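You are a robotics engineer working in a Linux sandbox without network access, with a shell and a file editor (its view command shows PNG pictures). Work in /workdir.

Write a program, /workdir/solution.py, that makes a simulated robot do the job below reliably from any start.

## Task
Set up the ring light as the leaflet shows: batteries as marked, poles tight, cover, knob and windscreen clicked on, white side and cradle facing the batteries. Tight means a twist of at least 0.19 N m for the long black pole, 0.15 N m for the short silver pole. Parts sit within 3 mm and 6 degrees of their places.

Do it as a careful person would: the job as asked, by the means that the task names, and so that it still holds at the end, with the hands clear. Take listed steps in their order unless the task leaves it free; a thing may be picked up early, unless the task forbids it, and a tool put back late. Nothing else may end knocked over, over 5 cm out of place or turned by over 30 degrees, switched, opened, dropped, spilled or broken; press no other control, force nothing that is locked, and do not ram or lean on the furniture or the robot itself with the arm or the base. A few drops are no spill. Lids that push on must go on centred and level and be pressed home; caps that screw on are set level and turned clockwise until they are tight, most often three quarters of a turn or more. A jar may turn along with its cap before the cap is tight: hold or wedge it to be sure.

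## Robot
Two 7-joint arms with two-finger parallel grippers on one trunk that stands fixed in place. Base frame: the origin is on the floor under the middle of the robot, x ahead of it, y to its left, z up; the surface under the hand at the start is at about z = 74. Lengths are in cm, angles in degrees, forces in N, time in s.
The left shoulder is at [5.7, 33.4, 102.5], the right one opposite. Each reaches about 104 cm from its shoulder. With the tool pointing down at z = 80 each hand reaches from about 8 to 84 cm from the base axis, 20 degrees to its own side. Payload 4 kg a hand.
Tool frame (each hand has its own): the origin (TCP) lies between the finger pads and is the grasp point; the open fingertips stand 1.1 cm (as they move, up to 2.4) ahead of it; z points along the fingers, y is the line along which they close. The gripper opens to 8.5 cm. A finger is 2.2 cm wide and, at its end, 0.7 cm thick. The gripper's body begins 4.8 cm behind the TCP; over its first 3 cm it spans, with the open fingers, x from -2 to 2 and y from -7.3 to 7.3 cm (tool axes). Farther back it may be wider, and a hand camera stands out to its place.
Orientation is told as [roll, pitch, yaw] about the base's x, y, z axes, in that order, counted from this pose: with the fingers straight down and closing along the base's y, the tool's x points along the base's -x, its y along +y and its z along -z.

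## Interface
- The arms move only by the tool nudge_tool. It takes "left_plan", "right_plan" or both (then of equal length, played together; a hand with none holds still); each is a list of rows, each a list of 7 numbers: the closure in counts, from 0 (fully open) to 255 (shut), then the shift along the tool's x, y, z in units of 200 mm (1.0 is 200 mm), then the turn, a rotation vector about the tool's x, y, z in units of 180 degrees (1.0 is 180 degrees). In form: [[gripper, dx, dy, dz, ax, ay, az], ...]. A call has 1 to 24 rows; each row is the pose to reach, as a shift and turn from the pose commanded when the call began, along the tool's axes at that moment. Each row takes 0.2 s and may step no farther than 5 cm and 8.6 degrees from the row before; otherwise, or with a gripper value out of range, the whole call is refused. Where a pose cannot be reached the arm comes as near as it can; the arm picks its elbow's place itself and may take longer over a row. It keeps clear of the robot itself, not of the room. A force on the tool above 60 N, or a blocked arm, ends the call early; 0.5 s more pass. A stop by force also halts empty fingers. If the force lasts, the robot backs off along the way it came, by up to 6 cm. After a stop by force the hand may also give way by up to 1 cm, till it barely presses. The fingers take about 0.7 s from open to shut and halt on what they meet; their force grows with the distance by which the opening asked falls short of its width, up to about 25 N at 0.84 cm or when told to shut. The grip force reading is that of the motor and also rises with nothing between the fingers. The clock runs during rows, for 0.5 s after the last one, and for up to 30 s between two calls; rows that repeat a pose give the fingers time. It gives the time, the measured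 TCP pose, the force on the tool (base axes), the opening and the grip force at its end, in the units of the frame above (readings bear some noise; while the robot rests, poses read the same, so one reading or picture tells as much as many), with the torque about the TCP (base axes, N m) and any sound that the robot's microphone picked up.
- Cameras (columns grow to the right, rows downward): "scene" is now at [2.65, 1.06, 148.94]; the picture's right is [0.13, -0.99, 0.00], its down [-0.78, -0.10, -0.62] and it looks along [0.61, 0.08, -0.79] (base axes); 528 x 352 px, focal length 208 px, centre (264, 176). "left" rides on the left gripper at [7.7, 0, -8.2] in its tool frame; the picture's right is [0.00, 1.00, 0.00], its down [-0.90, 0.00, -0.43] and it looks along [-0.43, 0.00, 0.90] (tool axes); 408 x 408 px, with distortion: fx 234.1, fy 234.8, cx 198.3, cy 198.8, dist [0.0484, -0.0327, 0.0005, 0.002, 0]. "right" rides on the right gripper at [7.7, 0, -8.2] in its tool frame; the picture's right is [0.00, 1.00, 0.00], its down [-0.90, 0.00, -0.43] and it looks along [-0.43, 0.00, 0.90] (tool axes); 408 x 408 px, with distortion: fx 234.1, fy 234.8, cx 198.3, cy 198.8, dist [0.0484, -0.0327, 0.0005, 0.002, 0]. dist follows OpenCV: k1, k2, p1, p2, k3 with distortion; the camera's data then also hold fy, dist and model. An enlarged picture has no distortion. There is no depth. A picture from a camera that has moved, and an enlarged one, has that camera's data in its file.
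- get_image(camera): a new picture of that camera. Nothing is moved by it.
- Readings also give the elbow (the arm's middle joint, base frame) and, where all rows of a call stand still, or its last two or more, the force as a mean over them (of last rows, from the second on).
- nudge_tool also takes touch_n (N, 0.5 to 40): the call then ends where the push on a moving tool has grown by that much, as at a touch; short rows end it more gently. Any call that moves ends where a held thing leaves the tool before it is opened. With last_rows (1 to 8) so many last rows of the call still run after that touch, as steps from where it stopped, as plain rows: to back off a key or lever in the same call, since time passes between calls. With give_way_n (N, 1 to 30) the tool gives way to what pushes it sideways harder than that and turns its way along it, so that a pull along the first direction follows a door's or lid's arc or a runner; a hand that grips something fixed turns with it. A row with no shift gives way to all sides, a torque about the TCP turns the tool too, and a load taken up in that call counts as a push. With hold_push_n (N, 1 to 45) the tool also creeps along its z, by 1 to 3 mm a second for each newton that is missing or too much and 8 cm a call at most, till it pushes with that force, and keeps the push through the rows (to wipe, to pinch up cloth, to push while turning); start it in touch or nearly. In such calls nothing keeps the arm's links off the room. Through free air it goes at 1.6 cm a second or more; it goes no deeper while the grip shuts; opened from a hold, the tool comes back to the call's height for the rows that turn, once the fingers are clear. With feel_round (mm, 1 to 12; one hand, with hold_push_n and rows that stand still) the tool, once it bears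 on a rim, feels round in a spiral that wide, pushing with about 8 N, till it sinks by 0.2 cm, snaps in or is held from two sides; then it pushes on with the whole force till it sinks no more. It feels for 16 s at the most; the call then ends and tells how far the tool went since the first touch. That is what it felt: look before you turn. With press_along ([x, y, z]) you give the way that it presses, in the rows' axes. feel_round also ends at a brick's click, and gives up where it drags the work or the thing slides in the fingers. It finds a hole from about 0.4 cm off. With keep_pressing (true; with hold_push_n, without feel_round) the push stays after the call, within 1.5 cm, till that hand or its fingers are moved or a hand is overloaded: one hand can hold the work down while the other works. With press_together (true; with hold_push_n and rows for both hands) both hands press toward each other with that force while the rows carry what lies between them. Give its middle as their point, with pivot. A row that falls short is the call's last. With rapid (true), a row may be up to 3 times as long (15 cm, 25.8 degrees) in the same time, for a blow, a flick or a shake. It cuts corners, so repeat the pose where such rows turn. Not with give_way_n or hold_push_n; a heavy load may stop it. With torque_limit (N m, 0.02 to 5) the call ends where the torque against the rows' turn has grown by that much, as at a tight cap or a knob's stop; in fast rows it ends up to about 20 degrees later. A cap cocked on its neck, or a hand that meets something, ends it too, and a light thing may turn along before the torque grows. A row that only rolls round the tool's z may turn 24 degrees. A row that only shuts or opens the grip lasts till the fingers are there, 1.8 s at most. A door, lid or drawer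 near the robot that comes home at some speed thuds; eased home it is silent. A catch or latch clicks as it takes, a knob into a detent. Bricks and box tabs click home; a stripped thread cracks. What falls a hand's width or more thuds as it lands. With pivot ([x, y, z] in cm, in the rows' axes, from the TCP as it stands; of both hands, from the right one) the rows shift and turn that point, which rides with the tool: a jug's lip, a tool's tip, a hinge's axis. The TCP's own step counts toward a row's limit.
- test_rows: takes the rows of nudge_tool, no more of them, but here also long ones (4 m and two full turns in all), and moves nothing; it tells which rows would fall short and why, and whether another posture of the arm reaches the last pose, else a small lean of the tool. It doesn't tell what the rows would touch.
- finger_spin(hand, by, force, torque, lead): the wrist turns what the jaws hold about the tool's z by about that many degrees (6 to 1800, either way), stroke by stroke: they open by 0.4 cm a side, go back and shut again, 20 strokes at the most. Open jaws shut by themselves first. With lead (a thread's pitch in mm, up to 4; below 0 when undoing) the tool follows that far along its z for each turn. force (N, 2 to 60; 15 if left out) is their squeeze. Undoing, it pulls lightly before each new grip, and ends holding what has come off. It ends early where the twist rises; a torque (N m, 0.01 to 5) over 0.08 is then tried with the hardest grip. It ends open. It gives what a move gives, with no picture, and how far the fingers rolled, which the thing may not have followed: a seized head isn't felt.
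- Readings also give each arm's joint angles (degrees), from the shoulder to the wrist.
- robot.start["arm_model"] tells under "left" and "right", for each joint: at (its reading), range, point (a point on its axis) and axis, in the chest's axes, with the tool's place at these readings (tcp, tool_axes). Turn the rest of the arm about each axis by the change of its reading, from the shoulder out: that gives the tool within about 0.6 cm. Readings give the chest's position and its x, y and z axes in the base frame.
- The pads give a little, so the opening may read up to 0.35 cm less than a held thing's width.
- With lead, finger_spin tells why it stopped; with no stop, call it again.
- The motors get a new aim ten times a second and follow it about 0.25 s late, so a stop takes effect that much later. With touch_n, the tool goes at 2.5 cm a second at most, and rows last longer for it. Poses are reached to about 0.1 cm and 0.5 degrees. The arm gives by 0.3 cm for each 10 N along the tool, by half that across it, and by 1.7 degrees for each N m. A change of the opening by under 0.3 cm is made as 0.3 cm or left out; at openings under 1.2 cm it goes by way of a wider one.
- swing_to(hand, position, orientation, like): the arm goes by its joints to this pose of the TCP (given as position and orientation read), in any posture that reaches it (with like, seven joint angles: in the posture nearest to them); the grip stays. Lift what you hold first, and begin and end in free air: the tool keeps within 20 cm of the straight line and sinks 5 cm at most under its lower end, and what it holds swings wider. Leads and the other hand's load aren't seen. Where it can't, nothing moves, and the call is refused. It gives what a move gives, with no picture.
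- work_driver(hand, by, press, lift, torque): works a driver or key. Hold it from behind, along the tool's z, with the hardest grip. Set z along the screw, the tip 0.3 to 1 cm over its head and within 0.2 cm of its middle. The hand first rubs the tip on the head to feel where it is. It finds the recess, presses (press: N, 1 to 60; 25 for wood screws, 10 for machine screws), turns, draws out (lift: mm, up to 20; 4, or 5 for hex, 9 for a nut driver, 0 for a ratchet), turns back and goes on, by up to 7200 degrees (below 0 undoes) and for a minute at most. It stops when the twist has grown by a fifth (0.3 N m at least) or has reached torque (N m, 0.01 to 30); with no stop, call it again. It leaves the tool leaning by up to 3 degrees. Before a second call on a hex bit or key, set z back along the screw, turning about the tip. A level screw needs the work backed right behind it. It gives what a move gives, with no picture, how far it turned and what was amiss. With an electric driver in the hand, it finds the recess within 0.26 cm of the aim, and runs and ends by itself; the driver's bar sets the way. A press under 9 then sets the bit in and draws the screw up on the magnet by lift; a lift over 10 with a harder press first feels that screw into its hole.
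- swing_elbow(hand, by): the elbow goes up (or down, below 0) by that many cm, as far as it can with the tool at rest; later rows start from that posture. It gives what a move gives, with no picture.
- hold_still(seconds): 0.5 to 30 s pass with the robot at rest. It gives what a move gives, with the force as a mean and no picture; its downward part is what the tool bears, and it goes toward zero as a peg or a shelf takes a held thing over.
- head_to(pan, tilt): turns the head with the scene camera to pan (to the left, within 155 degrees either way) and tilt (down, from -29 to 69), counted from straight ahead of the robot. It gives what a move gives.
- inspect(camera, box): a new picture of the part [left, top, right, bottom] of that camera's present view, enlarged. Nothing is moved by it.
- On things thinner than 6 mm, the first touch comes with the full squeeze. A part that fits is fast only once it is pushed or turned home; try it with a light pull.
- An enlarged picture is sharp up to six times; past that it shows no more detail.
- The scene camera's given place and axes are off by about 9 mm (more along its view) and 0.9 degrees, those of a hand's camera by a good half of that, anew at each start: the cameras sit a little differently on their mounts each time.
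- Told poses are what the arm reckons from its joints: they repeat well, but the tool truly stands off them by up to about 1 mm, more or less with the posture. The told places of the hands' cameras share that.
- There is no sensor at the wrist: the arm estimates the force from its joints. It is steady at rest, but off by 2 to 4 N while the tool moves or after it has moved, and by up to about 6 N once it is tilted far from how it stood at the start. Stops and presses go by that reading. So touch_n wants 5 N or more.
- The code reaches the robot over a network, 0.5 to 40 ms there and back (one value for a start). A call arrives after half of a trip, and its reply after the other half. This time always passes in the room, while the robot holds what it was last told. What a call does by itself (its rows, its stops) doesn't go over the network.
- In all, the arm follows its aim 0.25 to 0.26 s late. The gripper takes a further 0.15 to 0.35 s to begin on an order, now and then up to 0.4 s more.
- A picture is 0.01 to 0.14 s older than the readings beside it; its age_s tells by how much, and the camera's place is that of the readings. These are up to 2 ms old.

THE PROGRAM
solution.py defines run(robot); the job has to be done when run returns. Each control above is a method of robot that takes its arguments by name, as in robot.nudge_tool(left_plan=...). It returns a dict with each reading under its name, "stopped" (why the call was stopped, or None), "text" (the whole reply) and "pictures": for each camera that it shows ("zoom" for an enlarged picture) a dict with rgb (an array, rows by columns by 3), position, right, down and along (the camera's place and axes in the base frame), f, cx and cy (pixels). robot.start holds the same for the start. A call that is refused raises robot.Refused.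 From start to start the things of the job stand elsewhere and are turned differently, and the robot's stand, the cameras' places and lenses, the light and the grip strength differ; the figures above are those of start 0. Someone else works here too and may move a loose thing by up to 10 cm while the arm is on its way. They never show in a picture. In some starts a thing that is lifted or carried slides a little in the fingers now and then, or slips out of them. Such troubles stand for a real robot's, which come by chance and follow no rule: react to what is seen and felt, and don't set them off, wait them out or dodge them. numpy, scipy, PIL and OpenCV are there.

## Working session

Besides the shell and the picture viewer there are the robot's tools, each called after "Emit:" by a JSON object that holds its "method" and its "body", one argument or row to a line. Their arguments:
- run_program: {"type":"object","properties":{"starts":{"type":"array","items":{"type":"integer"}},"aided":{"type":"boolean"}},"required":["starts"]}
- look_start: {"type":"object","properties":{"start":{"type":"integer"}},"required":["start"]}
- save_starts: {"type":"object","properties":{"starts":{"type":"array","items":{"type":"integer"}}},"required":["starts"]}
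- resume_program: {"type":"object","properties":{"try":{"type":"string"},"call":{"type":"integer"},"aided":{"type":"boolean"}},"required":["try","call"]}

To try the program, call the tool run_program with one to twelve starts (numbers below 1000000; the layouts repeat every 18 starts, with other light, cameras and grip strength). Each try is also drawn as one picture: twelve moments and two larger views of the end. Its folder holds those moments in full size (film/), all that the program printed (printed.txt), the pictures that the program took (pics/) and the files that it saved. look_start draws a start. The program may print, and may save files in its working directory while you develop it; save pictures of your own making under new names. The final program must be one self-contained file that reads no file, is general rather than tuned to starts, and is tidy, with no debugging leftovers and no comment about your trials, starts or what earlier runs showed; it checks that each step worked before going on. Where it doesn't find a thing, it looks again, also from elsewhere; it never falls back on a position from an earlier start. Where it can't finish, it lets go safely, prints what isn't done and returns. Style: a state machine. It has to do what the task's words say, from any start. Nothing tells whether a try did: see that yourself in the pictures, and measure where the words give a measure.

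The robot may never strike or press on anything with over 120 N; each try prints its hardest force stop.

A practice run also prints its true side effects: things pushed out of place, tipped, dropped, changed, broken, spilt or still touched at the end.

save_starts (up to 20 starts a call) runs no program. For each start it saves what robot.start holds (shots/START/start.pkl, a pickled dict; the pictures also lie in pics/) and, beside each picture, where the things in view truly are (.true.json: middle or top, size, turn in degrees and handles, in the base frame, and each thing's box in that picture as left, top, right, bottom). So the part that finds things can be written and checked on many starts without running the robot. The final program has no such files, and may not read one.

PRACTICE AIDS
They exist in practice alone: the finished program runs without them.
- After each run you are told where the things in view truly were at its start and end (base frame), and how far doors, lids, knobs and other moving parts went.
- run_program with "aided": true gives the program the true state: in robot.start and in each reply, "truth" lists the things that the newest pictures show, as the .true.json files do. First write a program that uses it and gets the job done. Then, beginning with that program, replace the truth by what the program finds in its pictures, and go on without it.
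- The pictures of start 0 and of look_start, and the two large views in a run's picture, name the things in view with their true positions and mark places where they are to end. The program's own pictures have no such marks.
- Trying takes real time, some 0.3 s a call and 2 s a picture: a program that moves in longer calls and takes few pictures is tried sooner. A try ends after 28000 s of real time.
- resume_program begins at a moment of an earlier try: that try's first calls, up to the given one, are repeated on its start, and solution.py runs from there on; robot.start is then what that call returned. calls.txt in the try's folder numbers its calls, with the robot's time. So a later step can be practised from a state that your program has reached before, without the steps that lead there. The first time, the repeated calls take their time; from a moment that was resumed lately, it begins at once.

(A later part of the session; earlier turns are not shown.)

```bash
cd /workdir && cat src/h_grips.py
```

```text
# ----------------------------------------------------------------------------- choosing grips

def ring_pinches():
    for angle in np.arange(-112.5, 113, 22.5):
        outward = turn(angle * EY)[:3, 2]
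        point, lever = RING_FACE[:3, 3] + 6.6 * outward, 0.8 * abs(outward[0])
        for side in (-1, 1):
            yield point, side * EY, 2.15, lever
            if angle % 45 == 0:
                yield point, side * outward, 2.8, lever + 2


# Where a part may be pinched: the point, the line of closing, the width there and how poor a hold it is.
PINCHES = {
    'foot': [((*POST, 5.6), side * axis, 1.34, 0) for axis in (EX, EY) for side in (-1, 1)],
    'battery': [*[((0, 0, z), EY, 1.4, flaw) for z, flaw in ((2.5, 0), (1.0, 1.2), (4.0, 1.2), (0.4, 4), (4.6, 4))],
                *[((x, 0, 2.5), side * EZ, 5.0, 1 + 2 * x) for x in (0, 0.77) for side in (-1, 1)]],
    'cover': [((0, 0, 2.65), EX, 1.2, 0), ((0, 0, 2.65), EY, 4.3, 0.8), ((0, 0, 1.2), EX, 6.8, 1.5)],
    'knob': [((0, 0, 1.2), EY, 2.4, 0), ((0, 0, 0.6), EY, 2.4, 0.3), *[((0, 0, 0.9), z, 1.8, 1) for z in (EZ, -EZ)]],
    'crossbar': [((0, 0, 1.15), EY, 2.8, 0)] + [((x, 0, 0.75), axis, width, 1.5) for x in (-3.0, 3.0)
                                                for axis, width in ((EY, 1.15), (EZ, 1.0), (-EZ, 1.0))],
    'black pole': [((0, 0, 5.5), EY, 2.5, 0.1), ((0, 0, 3.5), EY, 2.5, 0)],
    'silver pole': [((0, 0, 3.9), EY, 2.5, 0.1), ((0, 0, 2.5), EY, 2.5, 0)],
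    'microphone': [((0, 0, z), turn(angle * EZ)[:3, 1], width, flaw) for z, width, flaw, step in (
        (3.6, 2.1, 0, 15), (5.2, 2.1, 0, 15), (2.7, 2.1, 0.7, 15), (7.1, 1.88, 1.5, 30), (1.0, 1.17, 2, 90))
        for angle in range(0, 90, step)],
    'cradle': [(point, side * axis, width, flaw) for side in (-1, 1) for point, axis, width, flaw in (
        ((0, 0.45, 7.6), EY, 0.6, 0), ((0, 0.45, 7.6), EX, 3.1, 0.8),
        ((-3.8, -0.6, 4.3), EX, 0.36, 2), ((3.8, -0.6, 4.3), EX, 0.36, 2))],
    'windscreen': [((0, 0, 1.7), EY, 3.4, 0)],
    'ring': list(ring_pinches()),
}
# How far the fingertips reach past the pinched point and sit beside it, and how poor a hold that is.
BITES = [(reach, beside, flaw + 2 * beside ** 2) for reach, flaw in ((1.7, 0), (0.95, 0.2), (0.53, 0.7))
         for beside in (0, -0.5, 0.5, -0.8, 0.8)]
REGRIP_COST, DETOUR_COST = 2.5, 15
# The directions, in a part's own axes, that may point up when it is put down on a board.
RESTS = {'battery': (EX,), 'cover': (EZ, EY, -EY, EX, -EX), 'knob': (EZ, EX, -EZ), 'crossbar': (EZ, EY, -EY, -EZ),
         'black pole': (EZ, EX), 'silver pole': (EZ, EX), 'microphone': (EX,), 'cradle': (EY, -EY),
         'windscreen': (EZ, EX), 'ring': (EY, -EY)}


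@functools.cache
def grips(name):
    """The tool poses, in a part's own axes, at which the hand fits round it; their widths and flaws."""
    part, found = Body(name, SHAPES[name], frame()), []
    for point, closing, width, flaw in PINCHES[name]:
        approach = -EX if abs(closing[2]) > 0.99 else unit(np.cross(np.cross(closing, -EZ), closing))
        pinch = frame_along(approach, np.cross(closing, approach), point)
        tilts = range(0, 360, 360 if abs(closing[2]) > 0.99 and name not in SYMMETRY else 15)
        options = [(pinch @ turn(tilt * EY) @ shift(beside, 0, reach - fingertip(width)), width, flaw + poor)
                   for tilt in tilts for reach, beside, poor in BITES]
        gaps = clearance([part], np.array([option[0] for option in options]), hand_balls(width + 0.6), floor=-99)
        found += itertools.compress(options, gaps > 0.12)
    return tuple(np.array(column) for column in zip(*found))


def is_in_holder(part, pose):
    return part.name in HOLDERS and pose[2, 2] > 0.9


def screwing_poses(pole):
    return frame(TOOL_DOWN, apply(pole.pose, PINCHES[pole.name][0][0])) @ spins(pole.name)


def pushing_poses(part, spin):
    """Poses of the shut fingers just short of a part, from which they push it along a spin's x; their flaws."""
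    heights = np.arange(part.centre[2] - 0.4, (placed_balls(part) @ (0, 0, 1, 1)).max() - 0.2, 0.2)
    leans = [frame(TOOL_DOWN) @ turn(angle * EZ) @ turn(tilt * EY) @ shift(z=-fingertip(0))
             for angle in range(0, 360, 90) for tilt in (0, -20, 20, -45, 45)]
    poses = np.array([shift(*part.centre[:2], height) @ spin @ lean for height in heights for lean in leans])
    index = np.arange(len(poses))
    while len(index):
        poses[index, :3, 3] -= 0.2 * spin[:3, 0]
        index = index[clearance([part], poses[index], hand_balls(0), floor=0) < -0.1]
    return shift(*-spin[:3, 0]) @ poses, np.repeat(heights - heights[0], len(leans))


def pose_costs(arms, bodies, poses, openings, lift=0.0):
    """Per arm and tool pose: how awkward and cramped it is; infinite if the hand can't come, lift or leave."""
    costs = np.full((len(arms), len(poses)), np.inf)
    index = np.flatnonzero(poses[:, 2, 2] < 0.3)
    for cost, arm in zip(costs, arms if len(index) else ()):
        cost[index] = np.maximum(arm.strain(poses[index]), arm.strain(shift(z=lift) @ poses[index]))
    tilt = angle_between(poses[:, :3, 2], -EZ)
    costs += tilt / 70 + 4 * ramp(tilt, 62, 105)
    for rise, back in ((0, 0), (0.5, 0), (lift, 0), (0, 2.5), (0, 5)):
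        for opening in np.unique(openings):
            index = np.flatnonzero(np.isfinite(costs).any(axis=0) & (openings == opening))
            gaps = clearance(bodies, shift(z=rise) @ poses[index] @ shift(z=-back), padded_hand(opening), 0.8)
            costs[:, index] += np.where(gaps > LEAST_GAP, (rise + back > 0) * ramp(gaps, 0.8, 0) ** 2, np.inf)
    return costs


class Holds:
    """All ways to hold a part that is at some pose: the tool poses by grip and spin, and their costs by arm."""

    def __init__(self, arms, bodies, part, lift, wanted=True):
        grip_poses, widths, _ = grips(part.name)
        pose = part.pose if part.name in SYMMETRY else frame_along(part.pose[:3, 2], EZ + EX / 99, part.pose[:3, 3])
        self.part, self.lift = part, lift
        self.poses = pose @ spins(part.name) @ grip_poses[:, None]
        self.costs = np.full((len(arms), *self.poses.shape[:2]), np.inf)
        wanted, count = np.broadcast_to(wanted, len(widths)), self.poses.shape[1]
        self.costs[:, wanted] = pose_costs(arms, bodies, self.poses[wanted].reshape(-1, 4, 4),
                                           np.repeat(widths[wanted] + 0.6, count), lift).reshape(len(arms), -1, count)

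    @property
    def usable(self):
        return np.isfinite(self.costs).any(axis=(0, 2))


def transfer_costs(source, target):
    """Per arm and grip: the cost of taking a part from one pose to another."""
    return source.costs.min(axis=2) + target.costs.min(axis=2) + grips(source.part.name)[2]


@dataclasses.dataclass
class Transfer:
    """One arm picks a part up and puts it down, in its seat (final) or somewhere on the way there."""
    arm: Arm
    part: Body
    width: float
    grip: np.ndarray  # the tool's pose in the axes of the part as it lies
    lift: float
    target: np.ndarray
    hover: float
    held: np.ndarray  # the part's pose in the tool's axes, spun as it is to be put down
    cost: float
    final: bool = False
    jams: int = 0

    @property
    def placing(self):
        """The tool's pose when the part is at its target."""
        return self.target @ invert(self.held)

    @property
    def is_snug(self):
        """Whether the part goes into or onto something at its target."""
        return self.final or is_in_holder(self.part, self.target)

    @property
    def is_held(self):
        return abs(self.arm.opening - self.width) < min(0.5, 0.75 * self.width)

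    def height(self, tool):
        """How far the part stands above its target when the tool is at a pose."""
        return (self.part.at(tool @ self.held).centre - self.part.at(self.target).centre)[2]


def cheapest(*transfers):
    return min(filter(None, transfers), key=lambda transfer: transfer.cost, default=None)


class Planner:
    """Finds transfers that bring parts to their seats; whim is noise on the costs, to vary a retry."""

    def __init__(self, arms, bodies, whim=0.0):
        self.arms, self.bodies, self.whim = arms, bodies, whim

    def around(self, part):
        return [body for body in self.bodies if body is not part]

    def holds(self, part, pose, lift, wanted=True):
        return Holds(self.arms, self.around(part), part.at(pose), lift, wanted)

    def has_grip(self, arm, part, pose, width, least_gap=-0.1):
        """Whether the hand can be at a pose round a part."""
        gap = clearance(self.around(part), pose[None], hand_balls(width + 0.5))[0]
        log('    has_grip gap %.2f' % gap, arm.strain(pose[None]), quiet=least_gap == -0.2 or gap > 0.1 and arm.strain(pose[None])[0] < 9)  # dev
        return gap > least_gap and apart(arm.drawn_in(pose[None])[0], pose)[0] < 0.35

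    def handiest(self, part, poses, width, flaws=0.0):
        """The arm and, of some tool poses at a part, the one that is the least trouble."""
        bodies = self.around(part)
        costs = pose_costs(self.arms, bodies, poses, np.full(len(poses), width + 0.6)) + flaws
        costs += self.whim * np.random.default_rng().random(costs.shape)
        for number, index in np.argwhere(np.isfinite(costs))[np.argsort(costs[np.isfinite(costs)])][:20]:
            if way_out(self.arms[number], poses[index], width, part, bodies):
                return self.arms[number], poses[index]
        raise Setback(f'neither hand gets to the {part.name}')

    def foot_shift(self, foot):
        """The way by which the foot has to be drawn nearer for a hand to get above its poles; None if not at all."""
        top = next(step for step in reversed(STEPS) if step.twist)
        pose = shift(z=top.proud) @ screwing_poses(Body(top.name, SHAPES[top.name], foot.pose @ top.seat))[0]

        def overreach(way):
            return min(length(arm.wrist_offsets(shift(*way) @ pose)) - arm.span for arm in self.arms)

        def bother(way):
            poses = line(foot.pose, shift(*way) @ foot.pose, 1.0, ROW_TURN)
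            gap = clearance(self.around(foot), poses, foot.shape.balls, 0.5, floor=0).min()
            return 8 * max(overreach(way), -0.5) + overreach(way) - 3 * gap + 2 * max(length(way) - 4.5, 0)

        if overreach(np.zeros(3)) < 0.05:
            return None
        return min((-distance * turn(angle * EZ)[:3, 0] for distance in np.arange(1, 12, 0.5)
                    for angle in range(-30, 31, 10)), key=bother)

    def transfer(self, part, source, target):
        """The cheapest transfer between two poses whose ways are all free."""
        bodies, (_, widths, _) = self.around(part), grips(part.name)
        whims = self.whim * np.random.default_rng().random((len(self.arms), len(widths)))
        for _ in range(12):
            costs = transfer_costs(source, target) + whims
            number, grip = np.unravel_index(costs.argmin(), costs.shape)
            if np.isinf(costs[number, grip]):
                break
            arm, ends = self.arms[number], []
            for holds in (source, target):
                spin = holds.costs[number, grip].argmin()
                if way_out(arm, holds.poses[grip, spin], widths[grip], holds.part, bodies):
                    ends.append(holds.poses[grip, spin])
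                else:
                    holds.costs[number][resembles(holds.poses, holds.poses[grip, spin])] += 1.5
            if len(ends) == 2:
                held = invert(ends[1]) @ target.part.pose
                start, goal = (shift(z=holds.lift) @ end for holds, end in zip((source, target), ends))
                if next(routes(arm, start, goal, bodies, widths[grip], part.at(held)), None) is not None:
                    return Transfer(arm, part, widths[grip], invert(part.pose) @ ends[0], source.lift,
                                    target.part.pose, target.lift, held, costs[number, grip])
                for holds, end in zip((source, target), ends):
                    holds.costs[number][resembles(holds.poses, end)] += 1.5
        return None

    def resting_poses(self, part):
        """Yields groups of poses in which a part could be put down for a while, the handiest group first."""
        bodies, yaws = self.around(part), [turn(angle * EZ) for angle in range(0, 360, 45)]
        for holders in (body for body in bodies if body.name == 'holders'):
            for at in HOLDERS.get(part.name, ()):
                yield [holders.pose @ shift(*at, BOARD_TOP) @ yaw for yaw in yaws[::2 if part.name == 'cradle' else 1]]
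        boards = [body for body in bodies if body.name == 'board']
        grid = list(itertools.product(*(spread(size / 2 - 3, 1.5) for size in BOARD_SIZE), [BOARD_TOP]))
        spots = np.vstack([np.empty((0, 3)), *[apply(board.pose, grid) for board in boards]])
        room = np.min([body.distance(spots + height * EZ) - height / 5 for body in bodies if body not in boards
                       for height in (0.5, 5, 10)], axis=0)
        merit = np.minimum(room, max(6, part.shape.radius)) - length(spots - part.centre) / 12
        merit -= np.max([length(spots - arm.shoulder) for arm in self.arms], axis=0) / 6
        roll = turn((part.name == 'microphone') * heading(part.pose[2]) * EZ)
        for _ in range(4 if boards else 0):
            spot, poses = spots[merit.argmax()], []
            merit -= 5 * ramp(length(spots - spot), 20, 0)
            for up in apply(roll, RESTS[part.name]):
                stance = invert(frame_along(up, EZ + EX)) @ shift(*-part.shape.centre)
                depth = (placed_balls(part.at(stance)) @ (0, 0, -1, 1)).max()
                poses += [shift(*spot + depth * EZ) @ yaw @ stance
                          for yaw in yaws[:1 if part.name not in SYMMETRY and abs(up[2]) > 0.99 else 8]]
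            yield poses

    def has_room(self, part, pose):
        others = [body for body in self.around(part)
                  if body.name != 'board' and not (body.name == 'holders' and is_in_holder(part, pose))]
        return clearance(others, pose[None], part.shape.balls)[0] > 0.7

    def staged(self, part, source, onward):
        """A transfer to the resting pose for which its own cost and the onward cost add up to the least."""
        options = []
        for group in self.resting_poses(part) if source.usable.any() else ():
            for pose in (pose for pose in group if self.has_room(part, pose)):
                later = onward(pose) + REGRIP_COST + apart(pose, part.pose)[0] / 30
                if np.isfinite(later):
                    rest = self.holds(part, pose, source.lift, source.usable)
                    options.append((-transfer_costs(source, rest).min() - later, rest, later))
            if options and -ranked(options)[0][0] < source.costs.min() + REGRIP_COST + 4.5:
                break
        for _, rest, later in ranked(options)[:5]:
            transfer = self.transfer(part, source, rest)
            if transfer:
                return dataclasses.replace(transfer, cost=transfer.cost + later)
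        return None

    def source(self, part):
        """The ways to hold a part where it lies, and to lift it till it is free."""
        lifts = np.arange(2.8 if is_in_holder(part, part.pose) else 1.8, 5, 0.5)
        gaps = clearance(self.around(part), np.array([shift(z=lift) @ part.pose for lift in lifts]), part.shape.balls)
        return self.holds(part, part.pose, lifts[np.argmax(gaps > 0.3)])

    def bring(self, part, goal, hover):
        """The next transfer on a part's way to its seat."""
        source, seat = self.source(part), self.holds(part, goal, hover)

        def onward(pose):
            later = DETOUR_COST * (1 + angle_between(pose[2, :3], goal[2, :3]) / 90)
            return min(transfer_costs(self.holds(part, pose, source.lift, seat.usable), seat).min(), later)

        direct = self.transfer(part, source, seat)
        direct = direct and dataclasses.replace(direct, final=True)
        if not seat.usable.any() or direct and direct.cost < source.costs.min() + seat.costs.min() + 4:
            return direct
        return cheapest(direct, self.staged(part, source, onward))

    def set_aside(self, part, place):
        """A transfer that takes a part well away from a place and from the foot."""
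        foot = next(body for body in self.bodies if body.name == 'foot')

        def onward(pose):
            if length((part.at(pose).centre - place)[:2]) < length((part.centre - place)[:2]) + 5:
                return np.inf
            return 3 * ramp(part.at(pose).distance(apply(foot.pose, (*POST, 12))), 22, 10) + 1 - pose[2, 2]

        return self.staged(part, self.source(part), onward)

    def is_shut_in(self, part, coming):
        """Whether a loose part is in the next part's seat, or hard to get at once those before it are mounted."""
        if clearance([part], np.array([shift(z=z) @ coming[0].pose for z in (0, 1, 2)]), coming[0].shape.balls).min() < 0:
            return True
        earlier = list(itertools.takewhile(lambda body: body.name != part.name, coming))
        if not earlier or earlier[0].distance(part.centre) > 8:
            return False
        now, later = self.source(part), Planner(self.arms, [*self.bodies, *earlier]).source(part)
        return later.costs.min() > now.costs.min() + 2 or later.usable.sum() < min(now.usable.sum() / 2, 10)

    def next_transfer(self, part, hover, loose, coming):
        """The part's next transfer, or that of another loose part that is in its way or would be shut in by it."""
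        others, goal = [other for other in loose if other is not part], coming[0].pose
        for other in others:
            aside = self.is_shut_in(other, coming) and self.set_aside(other, coming[0].centre)
            if aside:
                return aside
        best = self.bring(part, goal, hover)
        for place in (part.centre, coming[0].centre):
            for _, other in ranked((-other.distance(place), other) for other in others)[:2]:
                if (not best or best.cost > 7) and other.distance(place) < 16:
                    freed = Planner(self.arms, self.around(other)).bring(part, goal, hover)
                    aside = freed and self.set_aside(other, place)
                    best = cheapest(best, aside and dataclasses.replace(aside, cost=aside.cost + freed.cost))
        return best

    def shove(self, part):
        """An arm, a pose of its shut fingers and a way by which they push a part to where it can be gripped."""
        bodies, now = self.around(part), self.source(part).usable.sum()
        for distance in (2.5, 6, 1, 11) if now < 30 else ():
            options = []
            for spin in spins('hand'):
                path = line(part.pose, shift(*distance * spin[:3, 0]) @ part.pose, 0.5, ROW_TURN)
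                if clearance(bodies, shift(z=0.3) @ path, part.shape.balls).min() > -0.1 * distance:
                    gain = self.holds(part, path[-1], 1.8).usable.sum() - now
                    options.append((gain * (2 + min(spin[0, 0], 0)), spin))
            for spin in (spin for gain, spin in ranked(options) if gain > 0):
                way, (poses, flaws) = distance * spin[:3, 0], pushing_poses(part, spin)
                for share in (0.3, 0.6, 1):
                    later = shift(*share * (way + unit(way))) @ poses
                    flaws = flaws + pose_costs(self.arms, bodies, later, np.zeros(len(poses))) / 3
                with contextlib.suppress(Setback):
                    return *self.handiest(part, poses, 0, flaws), way
        return None

    def make_room(self, part, loose):
        """A transfer that takes the nearest other loose part away from a part, if one is close."""
        nearest = ranked((-other.distance(part.centre + 6 * EZ), other) for other in loose if other is not part)
        return next(filter(None, (self.set_aside(other, part.centre) for nearness, other in nearest if nearness > -12)), None)


def resembles(poses, pose):
    """Per pose: whether it is turned by less than 10 degrees from the given one."""
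    return np.einsum('...ij,ij->...', poses[..., :3, :3], pose[:3, :3]) > 1 + 2 * np.cos(np.radians(10))
```

```bash
cd /workdir && cat src/f_scene.py src/g_motion.py
```

```text
# ----------------------------------------------------------------------------- keeping track of things

# The things are looked for in this order: what is found hides no later thing's edges by mistake.
KIT = ('foot', 'board', 'board', 'ring', 'cradle', 'crossbar', 'cover', 'windscreen', 'knob',
       'battery', 'battery', 'battery', 'black pole', 'microphone', 'silver pole')
MICROPHONE_BARREL, MICROPHONE_PEG = Shape(*SHAPES['microphone'].solids[:-1]), Shape(SHAPES['microphone'].solids[-1])
STILL_THERE = 0.22
SNUG = (0.06, 0.06, 0.04, 0.7, 0.7, 2.5)
PINCHED = (0.4, 0.04, 0.4, 0.7, 4.0, 1.0)


def rolled(body, views, others):
    """A microphone's pose, turned about its axis so that the square peg fits the views."""
    options, others = [(0.35, body.pose)], [*others, Body('barrel', MICROPHONE_BARREL, body.pose)]
    for angle in range(-45, 45, 15) if body.name == 'microphone' else ():
        peg = Body('peg', MICROPHONE_PEG, body.pose @ turn(angle * EZ))
        fit({peg: stiffness((0.06, 0.06, 0.1, 0.3, 0.3, 15), peg.pose[:3, :3])}, views, others,
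            np.repeat(NARROWING[-4:], 2))
        options.append((support(peg, views, others)[0] - 0.002 * apart(peg.pose, body.pose)[1],
                        frame_along(body.pose[:3, 2], peg.pose[:3, 0], body.pose[:3, 3])))
    return ranked(options)[0][1]


class Scene:
    """Where the things are, as last seen; a thing that isn't found has no pose."""

    def __init__(self):
        self.things = [Body(name, SHAPES[name]) for name in KIT]
        self.foot, self.fixtures, self.phantoms = self.things[0], [], []
        self.mounted, self.skews = {}, {}
        self.polarity = {step: 0.0 for step in STEPS if step.name == 'battery'}

    @property
    def found(self):
        return [thing for thing in self.things if thing.pose is not None]

    @property
    def missing(self):
        return [thing for thing in self.things if thing.pose is None]

    @property
    def loose(self):
        return [thing for thing in self.found if thing.name not in SUPPORTS and thing not in self.mounted.values()]

    def named(self, *names):
        return [body for body in self.around() if body.name in names]

    def around(self, part=None):
        """Everything that is known to be in the way, apart from one part."""
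        return [body for body in (*self.found, *self.fixtures) if body is not part]

    def seat(self, step):
        """The pose in which a step's part belongs."""
        for earlier, part in self.mounted.items():
            if earlier.name == step.parent:
                return part.pose @ invert(earlier.seat) @ step.seat
        pose = self.foot.pose @ step.seat
        if self.polarity.get(step, 0) < 0:
            return turned_about(pose, apply(pose, SHAPES[step.name].centre), 180 * EZ)
        return pose

    def mount(self, step, part):
        self.mounted[step] = part
        self.note_skews([step])

    def note_skews(self, steps):
        """Keeps how far mounted parts are turned in their seats, and centres all of them there."""
        for step, part in self.mounted.items():
            seat = self.seat(step)
            if step in steps and step.name in SYMMETRY:
                self.skews[step] = turn_of(invert(seat) @ respun(part.name, part.pose, seat))[2]
            part.pose = seat @ turn(self.skews.get(step, 0) * EZ)

    def square_up(self, name):
        """Takes a mounted part to be turned straight in its seat."""
        self.skews.update((step, 0) for step in self.mounted if step.name == name)
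        self.note_skews([])

    def coming(self):
        """The parts that are still to be mounted, in their order, as they will then sit."""
        return [Body(step.name, SHAPES[step.name], self.seat(step)) for step in STEPS if step not in self.mounted]

    def forget(self, thing):
        for lost in (thing, *(self.mounted.values() if thing is self.foot else ())):
            lost.pose = None

    def mistrust(self, name, place):
        """Notes a place where other things may have been taken for a part."""
        if name in DRAB:
            self.phantoms.append((name, place))

    def review(self, views):
        """Forgets the things that are seen to be gone from their places; tells whether there were none."""
        count = len(self.found)
        for thing in [*self.named(*SUPPORTS), *self.loose]:
            others = self.around(thing)
            backing, samples = support(thing, views, others)
            log('    review', thing.name, round(backing, 2), samples, quiet=backing > 0.35 or samples < 30)  # dev
            if samples >= 30 and backing < STILL_THERE:
                nudged = thing.at(thing.pose)
                fit({nudged: stiffness(LEVEL)}, views, others, NARROWING[1:])
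                if support(nudged, views, others)[0] < least_credit(thing.name):
                    log('  LOST', thing.name)  # dev
                    self.forget(thing)
        return len(self.found) == count

    def take_stock(self, near, far, doubted=None):
        """Finds what is missing or in doubt, and learns from the foot and boards how the cameras sit."""
        views = near + far
        for view in views:
            view.camera.learn_white(view.rgb)
        self.review(views)
        sought = [thing for thing in self.things
                  if (thing.pose is None or thing is doubted) and thing not in self.mounted.values()]
        for thing in (thing for thing in sought if thing.name in SUPPORTS):
            self.locate(thing, near)
            self.calibrate(near, (0.7, 0.6, 0.5, 0.4, *NARROWING))
        if self.found:
            line_up(far, self.found)
            self.calibrate(views, (0.5, 0.4, *NARROWING))
        for thing in (thing for thing in sought if thing.name not in SUPPORTS or thing.pose is None):
            self.locate(thing, views)
        self.calibrate(views, NARROWING)
        self.place_fixtures(views)
        if self.foot.pose is not None:
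            self.read_bays(views)

    def locate(self, thing, views, area=WORK_AREA, tries=8):
        """Looks for a thing all over an area, and where it was; tells whether it is found."""
        known = [other for other in self.around(thing) if other.name != 'behind']
        search = Search(thing.name, views, known, area, [place for name, place in self.phantoms if name == thing.name])
        stayed = [search.fitted(thing.pose, level) for level in (True, False) if thing.pose is not None]
        results = search.results(tries, [(1.08 * credit, body) for credit, body in stayed]
                                 + [search.fitted(pose, False) for pose in self.perches(thing)])
        credit, best = ranked([(0, None), *results])[0]
        log('  adopt', thing.name, np.array([r[0] for r in results[:5]]), best and describe(best))  # dev
        if credit < least_credit(thing.name):
            self.forget(thing)
            return False
        pose = rolled(best, views, self.around(thing))
        thing.pose = pose if thing.pose is None else respun(thing.name, pose, thing.pose)
        return True

    def perches(self, part):
        """The poses in which the next part would be if it had come down in or on its seat."""
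        seats = [body.pose for body in self.coming()[:1] if body.name == part.name] if self.foot in self.found else []
        return [shift(z=rise) @ seat for seat in seats for rise in (0, 0.8, 1.6)]

    def calibrate(self, views, scatters):
        supports = self.named(*SUPPORTS)
        if supports:
            fit({body: stiffness(LEVEL) for body in supports}, views, self.found, scatters, 'cameras')
        if self.foot in supports:
            self.note_skews([])

    def place_fixtures(self, views):
        """Finds which board bears the holders and which the racks, and bars the room behind the work."""
        boards, self.fixtures = self.named('board'), []
        for name in ('holders', 'racks')[:len(boards)]:
            options = [(Body(name, SHAPES[name], board.pose @ spin), board) for board in boards for spin in spins('board')]
            fixture, board = max(options, key=lambda option: support(option[0], views, self.found)[0])
            self.fixtures.append(fixture)
            boards.remove(board)
        back = max((placed_balls(thing)[:, 0].max() + (8 if thing.name == 'board' else 3) for thing in self.found),
                   default=WORK_AREA[1][0])
        self.fixtures.append(Body('behind', Shape(Box((40, 160), (0, 12), 'any')), shift(back + 20, 0, TABLE_HEIGHT)))

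    def read_bays(self, views):
        """Adds up, for each empty bay, how clearly its mark is orange toward the foot's +x."""
        for step in self.polarity.keys() - self.mounted.keys():
            along = np.array([-2.0, -1.6, -1.2, 1.2, 1.6, 2.0])
            middle = apply(step.seat, SHAPES['battery'].centre) * (1, 1, 0) + PLATE_TOP * EZ
            points = apply(self.foot.pose, middle + np.outer(along, EX))
            for view in views:
                tint = view.at(view.likely('orange') - view.likely('green'), view.project(points)[0])
                self.polarity[step] += np.sum(tint * np.sign(along) * view.sees(points, self.found))
        log('  polarity', np.array(list(self.polarity.values())))  # dev

    def relocate(self, part, views):
        """Finds a loose part anew, close to where it is thought to be; tells whether it is there."""
        reach = 2.5 + part.shape.radius / 4
        return self.locate(part, views, (part.centre[:2] - reach, part.centre[:2] + reach), 5)

    def measure_assembly(self, views):
        """Fits the foot and what is mounted on it; tells whether they are still there."""
        fit({self.foot: stiffness((0.3, 0.3, 0.005, 0.02, 0.02, 2))}, views, self.found)
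        self.note_skews([])
        parts = list(self.mounted.values())
        if parts:
            fit({part: stiffness(SNUG) for part in parts}, views, self.found)
            self.note_skews(self.mounted)
        backing, samples = np.transpose([support(body, views, self.found) for body in (self.foot, *parts)])
        log('    assembly', describe(self.foot), backing, samples.astype(int), np.array(list(self.skews.values())))  # dev
        return backing @ samples >= STILL_THERE * samples.sum()

    def measure(self, part, tie, views, anchors):
        """Fits a part while each view is matched to the anchors, so that it is placed well relative to them."""
        fit({part: tie, **{anchor: stiffness(FIXED) for anchor in anchors}}, views, self.found, NARROWING[1:], 'views')
        return support(part, views, self.found)

    def measure_held(self, part, tool, views, anchors):
        """Fits a part that may have slid or turned between the fingers; tells how well the views bear it out."""
        tie, others, options = stiffness(PINCHED, tool[:3, :3]), self.around(part), []
        slips = [np.zeros(6)] + [size * np.array(way) for size in (-2, -1, 1, 2) for way in (
            (0.7, 0, 0, 0, 0, 0), (0, 0, 0.7, 0, 0, 0), (0, 0, 0, 0, min(15, 60 / part.shape.radius), 0))]
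        for slip in slips:
            guess = part.at(tool @ nudge(slip) @ invert(tool) @ part.pose)
            fit({guess: tie}, views, others)
            distance, angle = apart(guess.pose, part.pose, part.shape.centre)
            doubt = 0.06 * slip.any() + 0.03 * distance + 0.002 * angle
            options.append((support(guess, views, others)[0] - doubt, guess))
        first = options[0][0]  # dev
        part.pose = ranked(options)[0][1].pose
        log('    slips %.2f best %.2f' % (first, ranked(options)[0][0]))  # dev
        backing, _ = self.measure(part, tie, views, anchors)
        part.pose = rolled(part, views, others)
        return backing


# ----------------------------------------------------------------------------- moving without collisions

LEAST_GAP = 0.04
BULK_MARGIN = 0.4
LOADED_SHIFT = 2.4
# Heights above the table at which a hand gets about, and how unwelcome each is when empty and when loaded.
CRUISE = ((6, 30, 0), (9.5, 25, 3), (13, 0, 7), (18, 5, 12), (23, 10, 17), (29, 16, 23), (37, 24, 31))
SPINE_RADII = np.array([6.0, 10.4, 9.0] + [6.0] * 7)


@functools.lru_cache(maxsize=256)
def padded_hand(opening):
    """The hand's balls, with a margin on all but the fingers."""
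    balls = hand_balls(opening).copy()
    balls[balls[:, 3] > 0.9, 3] += BULK_MARGIN
    return balls


def clearance(bodies, poses, balls, most=1.0, floor=TABLE_HEIGHT):
    """Per pose: the least gap between the balls that ride with it and the bodies or the floor."""
    if len(poses) > 600:
        return np.concatenate([clearance(bodies, half, balls, most, floor) for half in np.array_split(poses, 2)])
    points = (balls[:, :3] @ poses[:, :3, :3].transpose(0, 2, 1) + poses[:, None, :3, 3]).reshape(-1, 3)
    radii = np.tile(balls[:, 3], len(poses))
    gaps = np.minimum(points[:, 2] - radii - floor, most)
    low, high = (np.ascontiguousarray(points.T + side * (radii + most)) for side in (-1, 1))
    for body in bodies:
        corners = apply(body.pose, np.where(CORNERS < 0, body.shape.low, body.shape.high))[:, :, None]
        near = np.flatnonzero(np.all((high > corners.min(axis=0)) & (low < corners.max(axis=0)), axis=0))
        local = apply(invert(body.pose), points[near])
        for solid in body.shape.solids if len(near) else ():
            close = local[:, 2] - radii[near] < solid.pose[2, 3] + np.abs(solid.pose[2, :3]) @ solid.half + most
            index = near[close]
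            gaps[index] = np.minimum(gaps[index], solid.distance(local[close]) - radii[index])
    return gaps.reshape(len(poses), len(balls)).min(axis=1)


def path_over(arm, start, goal, vias):
    """Closely spaced poses from start over some points to goal; the hand turns between the first and last."""
    ends = arm.drawn_in(np.array([frame(start[:3, :3], vias[0]), frame(goal[:3, :3], vias[-1])]))
    points = np.array([start[:3, 3], *vias, goal[:3, 3]])
    legs = length(np.diff(points, axis=0)) + 1e-3
    shares = np.array([0, 0, *np.cumsum(legs[1:-1]) / legs[1:-1].sum(), 1])
    first, last = arm.postures(ends)
    wrist_turn = np.abs(last - first).sum()
    effort = np.cumsum([0, *np.maximum(legs / 0.9, np.diff(shares) * wrist_turn / 2.5)])
    samples = np.linspace(0, effort[-1], int(effort[-1]) + 2)
    poses = np.tile(np.eye(4), (len(samples), 1, 1))
    poses[:, :3, 3] = np.column_stack([np.interp(samples, effort, column) for column in points.T])
    poses[:, :3, :3] = tool_axes(first + np.outer(np.interp(samples, effort, shares), last - first))
    return arm.eased(poses)


def detours(start, goal, hang, loaded):
    """Lists of points to pass between two poses, the handiest first; hang is how far the load reaches down."""
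    a, b = start[:3, 3], goal[:3, 3]
    levels = [(bother[loaded], TABLE_HEIGHT + height + hang) for height, *bother in CRUISE]
    if length((b - a)[:2]) < 7 and apart(start, goal)[1] < 50:
        levels.append((-1, max(a[2], b[2])))
    ways = [(bother + bow * (1 + 2 * loaded), height, bow) for bother, height in levels for bow in (0, 10, 20)]
    for _, height, bow in sorted(ways):
        first, last = (np.maximum(point, (-np.inf, -np.inf, height)) for point in (a, b))
        yield [first, (first + last) / 2 - bow * EX, last]
    dice = np.random.default_rng(0)
    for _ in range(50):
        yield [np.append(point[:2] + dice.normal(0, 6, 2), dice.choice(levels)[1]) for point in (a, b)]


def spine(arm, poses):
    """Per pose: points along the hand and the forearm."""
    bearing, _, fore = np.radians(arm.postures(poses)[:, :3]).T
    wrist = arm.shoulder + arm.wrist_offsets(poses)
    along = np.column_stack([np.sin(fore) * np.cos(bearing), np.sin(fore) * np.sin(bearing), np.cos(fore)])
    return np.vstack([np.linspace(poses[:, :3, 3], wrist, 5), np.linspace(wrist, wrist - arm.fore * along, 5)])


def arm_gaps(arm, poses, other, other_pose):
    """Per pose: the gap between an arm and the other arm, which stands at a pose of its own."""
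    distances = length(spine(arm, poses)[:, :, None] - spine(other, other_pose[None])[:, 0])
    return (distances - SPINE_RADII - SPINE_RADII[:, None, None]).min(axis=(0, 2))


def routes(arm, start, goal, bodies, opening, load=None, other=None):
    """Yields free routes as poses one row apart, roomy ones first; rows are short where it is narrow."""
    balls = np.vstack([padded_hand(round(opening, 1)), *([placed_balls(load)] if load else [])])
    hang = max((balls[:, 3] - balls[:, :3] @ pose[2, :3]).max() for pose in (start, goal))

    def room(poses):
        return np.minimum(clearance(bodies, poses, balls, 3.0), arm_gaps(arm, poses, other, other.pose) if other else 3)

    narrow = []
    for vias in detours(start, goal, hang, bool(load)):
        poses = path_over(arm, start, goal, vias)
        if np.isfinite(arm.strain(poses)[3:-1]).all():
            gaps, easing = room(poses), 0.1 * np.arange(len(poses)) - 0.3
            if np.all(gaps > np.minimum(1.8, np.minimum(gaps[0] + easing, gaps[-1] + easing[::-1]))):
                poses = lowered(arm, poses, room) if load and other else poses
                yield paced(poses, room(poses), bool(load))
            elif gaps.min() > min(0.35, gaps[0] - 0.05, gaps[-1] - 0.05):
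                narrow.append((gaps.min() - np.maximum(1.8 - gaps, 0).sum() / 20, paced(poses, gaps, bool(load))))
    yield from (route for _, route in ranked(narrow))


def lowered(arm, poses, room):
    """A route's poses, let down to just above the things on the way, as a load is best carried."""
    drops, index = np.zeros(len(poses)), np.arange(1, len(poses) - 1)
    while len(index):
        trial = poses[index]
        trial[:, 2, 3] -= drops[index] + 1
        index = index[(room(trial) > 2.4) & np.isfinite(arm.strain(trial))]
        drops[index] += 1
    order, result = np.arange(len(poses)), poses.copy()
    result[:, 2, 3] = (poses[:, 2, 3] - drops - 1.2 * np.abs(order - order[:, None])).max(axis=1)
    return result


def paced(poses, gaps, loaded):
    kept = [0]
    for index in range(1, len(poses) - 1):
        step = invert(poses[kept[-1]]) @ poses[index + 1]
        allowed = np.clip(1.5 * gaps[max(kept[-1] - 2, 0):index + 5].min(), 1, LOADED_SHIFT if loaded else ROW_SHIFT)
        if length(step[:3, 3]) > allowed or np.trace(step) < 2 + 2 * np.cos(np.radians(ROW_TURN)):
            kept.append(index)
    return poses[[*kept[1:], -1]]


def way_out(arm, pose, width, part, bodies):
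    """The roomiest opening and poses by which the hand gets clear of a part that it holds; None if there is none."""
    along = apply(invert(pose), placed_balls(part)[:, :3])
    depth = fingertip(width) + 1.8 - along[np.abs(along[:, 0]) < 2.2, 2].min(initial=fingertip(width))
    back, options = -pose[:3, 2], []
    for bother, way in enumerate((back, unit(back + EZ), EZ, back + pose[:3, 0] / 2, back - pose[:3, 0] / 2)):
        poses = arm.drawn_in(np.array([pose, *line(pose, shift(*depth * way) @ pose, 0.7, ROW_TURN)]))
        if np.isfinite(arm.strain(poses[1:])).all():
            for gap in (1.1, 0.8, 0.55, 0.4, 0.3, 2.0, 3.0) if width else (0,):
                opening = round(min(width + 2 * gap, WIDE_OPEN), 1)
                gaps = clearance([*bodies, part] if width else bodies, poses, padded_hand(opening))
                if gaps.min() > -0.1 and gaps[1:].min() > 0:
                    options.append((min(gaps[1:].min(), 0.9) - 0.04 * gap - 0.1 * bother, (opening, poses)))
        if options and ranked(options)[0][0] > 0.25:
            break
    return ranked(options)[0][1] if options else None
```

Emit:
{"method": "run_program", "body": {
  "starts": [43,47,49,51,52,53]
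}}

```text
start 43: the program ran to its end; ended at 863 s after 563 calls; force stops 0; side effects: none; picture: runs/027_start43/film.png
truly, at the start (base frame, cm): ring light foot middle [58.5, -8.0, 77.8], turned -90.0 degrees; crossbar middle [64.9, 16.1, 76.3], turned -92.0 degrees; small light ring middle [61.7, -34.1, 84.4], turned -82.0 degrees; phone cradle middle [50.6, -40.2, 79.6], turned -82.0 degrees; microphone middle [68.6, -23.7, 75.4], turned 103.0 degrees; battery middle [55.3, 27.8, 75.8], turned -75.0 degrees; battery middle [60.4, 23.8, 75.8], turned -88.0 degrees; battery middle [57.6, 20.0, 75.8], turned 59.0 degrees; battery cover middle [56.2, 6.1, 76.7], turned 179.0 degrees; dimmer knob middle [60.5, 30.7, 75.3], turned 30.0 degrees; long black pole middle [56.6, -31.7, 79.3], turned 115.0 degrees; short silver pole middle [55.8, -42.7, 78.6], turned 122.0 degrees; foam windscreen middle [44.6, -28.7, 77.0], turned -110.0 degrees; ring parts board middle [54.9, -32.0, 75.5], turned -82.0 degrees; battery parts board middle [58.4, 16.4, 74.9], turned -92.0 degrees
truly, at the end (base frame, cm): ring light foot middle [58.5, -8.0, 77.8], turned -90.0 degrees; crossbar middle [64.0, -8.0, 79.8], turned -90.0 degrees; small light ring middle [64.0, -8.0, 101.5], turned -91.0 degrees; phone cradle middle [63.7, 2.5, 83.5], turned -90.0 degrees; microphone middle [64.0, -18.5, 83.2], turned -1.0 degrees; battery middle [52.5, -5.5, 76.4], turned -90.0 degrees; battery middle [58.5, -5.5, 76.3], turned -90.0 degrees; battery middle [55.5, -5.5, 76.3], turned -90.0 degrees; battery cover middle [55.5, -5.5, 77.2], turned 90.0 degrees; dimmer knob middle [54.0, -12.5, 76.8], turned -92.0 degrees; long black pole middle [64.0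, -8.0, 84.4], turned 61.0 degrees; short silver pole middle [64.0, -8.0, 90.7], turned 163.0 degrees; foam windscreen middle [64.0, -18.5, 87.1], turned -74.0 degrees; ring parts board middle [54.9, -32.0, 75.5], turned -82.0 degrees
The ring light is set up.

start 47: the program ran to its end; ended at 939 s after 628 calls; force stops 0; side effects: none; picture: runs/027_start47/film.png
truly, at the start (base frame, cm): ring light foot middle [64.7, 2.8, 77.8], turned 1.0 degrees; crossbar middle [77.5, 23.6, 76.3], turned 91.0 degrees; small light ring middle [76.6, -26.0, 84.4], turned -93.0 degrees; phone cradle middle [64.6, -29.8, 79.6], turned -93.0 degrees; microphone middle [73.8, -5.5, 75.0], turned -4.0 degrees; battery middle [71.7, 29.8, 75.8], turned -21.0 degrees; battery middle [65.8, 27.2, 75.8], turned 119.0 degrees; battery cover middle [66.1, 20.1, 76.7], turned -93.0 degrees; dimmer knob middle [70.6, 41.1, 75.3], turned -22.0 degrees; long black pole middle [71.9, -28.5, 79.3], turned 131.0 degrees; short silver pole middle [82.1, -23.4, 77.5], turned -167.0 degrees; foam windscreen middle [71.9, -22.7, 77.0], turned -24.0 degrees; battery parts board middle [70.9, 26.9, 74.9], turned -93.0 degrees
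truly, at the end (base frame, cm): ring light foot middle [64.7, 2.8, 77.8], turned 1.0 degrees; crossbar middle [64.6, 8.3, 79.8], turned -179.0 degrees; small light ring middle [64.6, 8.3, 101.5], turned 0.0 degrees; phone cradle middle [54.2, 7.8, 83.5], turned 2.0 degrees; microphone middle [75.1, 8.4, 83.2], turned -88.0 degrees; battery middle [62.2, 2.8, 76.3], turned 1.0 degrees; battery middle [62.3, -3.3, 76.3], turned 1.0 degrees; battery cover middle [62.2, -0.3, 77.2], turned -179.0 degrees; dimmer knob middle [69.3, -1.7, 76.8], turned -135.0 degrees; long black pole middle [64.6, 8.3, 84.4], turned -150.0 degrees; short silver pole middle [64.6, 8.3, 90.7], turned -138.0 degrees; foam windscreen middle [75.1, 8.4, 87.1], turned -36.0 degrees
grip, windscreen: stopped in row 1 (right hand): the held thing left the tool; the commanded pose is now the measured one
The ring light is set up.

start 49: the program ran to its end; ended at 927 s after 609 calls; force stops 0; side effects: none; picture: runs/027_start49/film.png
truly, at the start (base frame, cm): ring light foot middle [68.5, -3.0, 77.8], turned -90.0 degrees; crossbar middle [74.8, 21.1, 76.3], turned -83.0 degrees; small light ring middle [74.0, -29.3, 84.4], turned -83.0 degrees; phone cradle middle [62.8, -35.1, 79.6], turned -83.0 degrees; microphone middle [69.5, -18.8, 79.3], turned -26.0 degrees; battery middle [55.1, 30.9, 75.3], turned 154.0 degrees; battery middle [57.8, 22.0, 75.8], turned 115.0 degrees; battery middle [68.8, 22.8, 75.8], turned -94.0 degrees; battery cover middle [59.7, 13.3, 76.7], turned 70.0 degrees; dimmer knob middle [62.7, 34.1, 74.9], turned 108.0 degrees; long black pole middle [57.1, -45.5, 75.2], turned -18.0 degrees; short silver pole middle [72.3,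 -14.0, 78.6], turned -118.0 degrees; foam windscreen middle [53.7, -17.0, 76.4], turned -91.0 degrees; battery parts board middle [68.4, 20.3, 74.9], turned -83.0 degrees; ring parts board middle [67.2, -27.0, 75.5], turned -83.0 degrees
truly, at the end (base frame, cm): ring light foot middle [64.1, -4.8, 77.8], turned -91.0 degrees; crossbar middle [69.7, -4.8, 79.8], turned -91.0 degrees; small light ring middle [69.7, -4.8, 101.5], turned -91.0 degrees; phone cradle middle [69.5, 5.7, 83.5], turned -91.0 degrees; microphone middle [69.5, -15.3, 83.2], turned 88.0 degrees; battery middle [58.2, -2.2, 76.3], turned -91.0 degrees; battery middle [61.2, -2.2, 76.3], turned -91.0 degrees; battery middle [64.2, -2.3, 76.3], turned -91.0 degrees; battery cover middle [61.2, -2.2, 77.2], turned 90.0 degrees; dimmer knob middle [59.6, -9.2, 76.8], turned -13.0 degrees; long black pole middle [69.6, -4.8, 84.4], turned 94.0 degrees; short silver pole middle [69.6, -4.8, 90.7], turned -109.0 degrees; foam windscreen middle [69.5, -15.3, 87.1], turned 2.0 degrees
align, battery: stopped in row 1 (left hand): the held thing left the tool; the commanded pose is now the measured one
The ring light is set up.

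start 51: the program ran to its end; ended at 947 s after 618 calls; force stops 0; side effects: none; picture: runs/027_start51/film.png
truly, at the start (base frame, cm): ring light foot middle [58.5, 7.0, 77.8], turned -90.0 degrees; crossbar middle [62.9, 40.6, 76.3], turned 86.0 degrees; small light ring middle [65.4, -18.5, 84.4], turned -83.0 degrees; phone cradle middle [54.2, -24.4, 79.6], turned -83.0 degrees; microphone middle [53.7, -7.3, 79.3], turned 10.0 degrees; battery middle [61.6, 20.7, 75.8], turned 114.0 degrees; battery middle [50.1, 47.4, 74.7], turned -130.0 degrees; battery middle [47.3, 49.2, 74.7], turned 8.0 degrees; battery cover middle [52.8, 23.0, 76.7], turned -9.0 degrees; dimmer knob middle [44.1, 18.9, 75.4], turned -93.0 degrees; long black pole middle [60.6, -34.5, 75.3], turned 16.0 degrees; short silver pole middle [58.6, -24.3, 78.6], turned -10.0 degrees; foam windscreen middle [44.5, -19.6, 75.7], turned 107.0 degrees; ring parts board middle [58.6, -16.3, 75.5], turned -83.0 degrees; battery parts board middle [56.0, 31.3, 74.9], turned -91.0 degrees
truly, at the end (base frame, cm): ring light foot middle [58.5, 7.0, 77.8], turned -90.0 degrees; crossbar middle [64.0, 7.0, 79.8], turned -90.0 degrees; small light ring middle [64.0, 7.0, 101.5], turned -91.0 degrees; phone cradle middle [63.7, 17.5, 83.5], turned -90.0 degrees; microphone middle [64.1, -3.5, 83.2], turned -1.0 degrees; battery middle [58.5, 9.5, 76.4], turned -89.0 degrees; battery middle [55.5, 9.5, 76.3], turned -90.0 degrees; battery middle [52.5, 9.5, 76.3], turned -90.0 degrees; battery cover middle [55.5, 9.5, 77.2], turned 90.0 degrees; dimmer knob middle [54.0, 2.5, 76.8], turned -33.0 degrees; long black pole middle [64.0, 7.0, 84.4], turned 51.0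 degrees; short silver pole middle [64.0, 7.0, 90.7], turned -156.0 degrees; foam windscreen middle [64.1, -3.5, 87.1], turned -72.0 degrees; battery parts board middle [56.0, 31.3, 74.9], turned -91.0 degrees; ring parts board middle [58.6, -16.3, 75.5], turned -83.0 degrees
carry, battery: stopped in row 11 (left hand): the held thing left the tool; the commanded pose is now the measured one
grip, battery: the fingers missed the battery
The ring light is set up.

start 52: the program ran to its end; ended at 957 s after 614 calls; force stops 0; side effects: none; picture: runs/027_start52/film.png
truly, at the start (base frame, cm): ring light foot middle [68.5, -3.0, 77.8], turned -90.0 degrees; crossbar middle [71.4, 21.3, 76.3], turned -94.0 degrees; small light ring middle [72.8, -31.9, 84.4], turned -91.0 degrees; phone cradle middle [60.9, -36.2, 79.6], turned -91.0 degrees; microphone middle [81.2, -33.1, 75.1], turned -83.0 degrees; battery middle [77.9, 23.1, 74.7], turned -112.0 degrees; battery middle [63.8, 42.0, 74.7], turned -14.0 degrees; battery middle [65.0, 22.2, 75.8], turned 119.0 degrees; battery cover middle [62.9, 14.0, 76.7], turned 99.0 degrees; dimmer knob middle [55.4, 27.1, 76.0], turned -111.0 degrees; long black pole middle [61.9, -21.9, 79.3], turned -100.0 degrees; short silver pole middle [53.3, -12.5, 75.3], turned -136.0 degrees; foam windscreen middle [69.4, -12.4, 75.7], turned 172.0 degrees; battery parts board middle [64.9, 21.8, 74.9], turned -94.0 degrees; ring parts board middle [66.3, -28.8, 75.5], turned -91.0 degrees
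truly, at the end (base frame, cm): ring light foot middle [63.3, -3.1, 77.8], turned -90.0 degrees; crossbar middle [68.8, -3.1, 79.8], turned -91.0 degrees; small light ring middle [68.8, -3.1, 101.5], turned -89.0 degrees; phone cradle middle [68.6, 7.4, 83.5], turned -90.0 degrees; microphone middle [68.7, -13.6, 83.2], turned 179.0 degrees; battery middle [57.3, -0.6, 76.3], turned -90.0 degrees; battery middle [63.3, -0.6, 76.3], turned -90.0 degrees; battery middle [60.3, -0.6, 76.3], turned -90.0 degrees; battery cover middle [60.3, -0.6, 77.2], turned 90.0 degrees; dimmer knob middle [58.8, -7.6, 76.8], turned -148.0 degrees; long black pole middle [68.8, -3.1, 84.4], turned -106.0 degrees; short silver pole middle [68.8, -3.1, 90.7], turned -150.0 degrees; foam windscreen middle [68.7, -13.6, 87.1], turned 31.0 degrees
The ring light is set up.

start 53: the program ran to its end; ended at 1429 s after 936 calls; force stops 0; side effects: none; picture: runs/027_start53/film.png
truly, at the start (base frame, cm): ring light foot middle [68.5, 7.0, 77.8], turned -90.0 degrees; crossbar middle [72.9, 33.3, 76.3], turned -80.0 degrees; small light ring middle [73.1, -23.0, 84.4], turned -96.0 degrees; phone cradle middle [60.9, -26.2, 79.6], turned -96.0 degrees; microphone middle [68.9, -16.7, 79.3], turned 72.0 degrees; battery middle [60.4, 49.0, 74.7], turned -34.0 degrees; battery middle [66.2, 34.3, 75.8], turned 96.0 degrees; battery cover middle [59.3, 24.6, 76.7], turned -67.0 degrees; dimmer knob middle [54.5, 32.5, 75.2], turned -75.0 degrees; long black pole middle [83.3, -24.5, 75.3], turned -100.0 degrees; short silver pole middle [80.4, -27.9, 75.3], turned -90.0 degrees; foam windscreen middle [66.9, -22.8, 77.0], turned 86.0 degrees; battery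 parts board middle [66.5, 32.2, 74.9], turned -80.0 degrees
truly, at the end (base frame, cm): ring light foot middle [64.7, 8.7, 77.8], turned -90.0 degrees; crossbar middle [70.2, 8.7, 79.8], turned -90.0 degrees; small light ring middle [70.2, 8.7, 101.5], turned -90.0 degrees; phone cradle middle [69.9, 19.2, 83.5], turned -90.0 degrees; microphone middle [70.3, -1.9, 83.2], turned 90.0 degrees; battery middle [61.7, 11.2, 76.3], turned -89.0 degrees; battery middle [64.7, 11.2, 76.3], turned -90.0 degrees; battery cover middle [61.7, 11.2, 77.2], turned -90.0 degrees; dimmer knob middle [60.2, 4.2, 76.8], turned 126.0 degrees; long black pole middle [70.2, 8.7, 84.4], turned 126.0 degrees; short silver pole middle [70.2, 8.7, 90.7], turned 65.0 degrees; foam windscreen middle [70.3, -1.9, 87.1], turned -106.0 degrees; ring parts board middle [67.0, -19.3, 75.5], turned -96.0 degrees
carry, ring: stopped in row 8 (left hand): the held thing left the tool; the commanded pose is now the measured one
verify, microphone: the microphone is not in its seat
shove, microphone: neither hand gets at the microphone
choose, microphone: not found: microphone
choose, microphone: not found: microphone
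Not done: microphone
```

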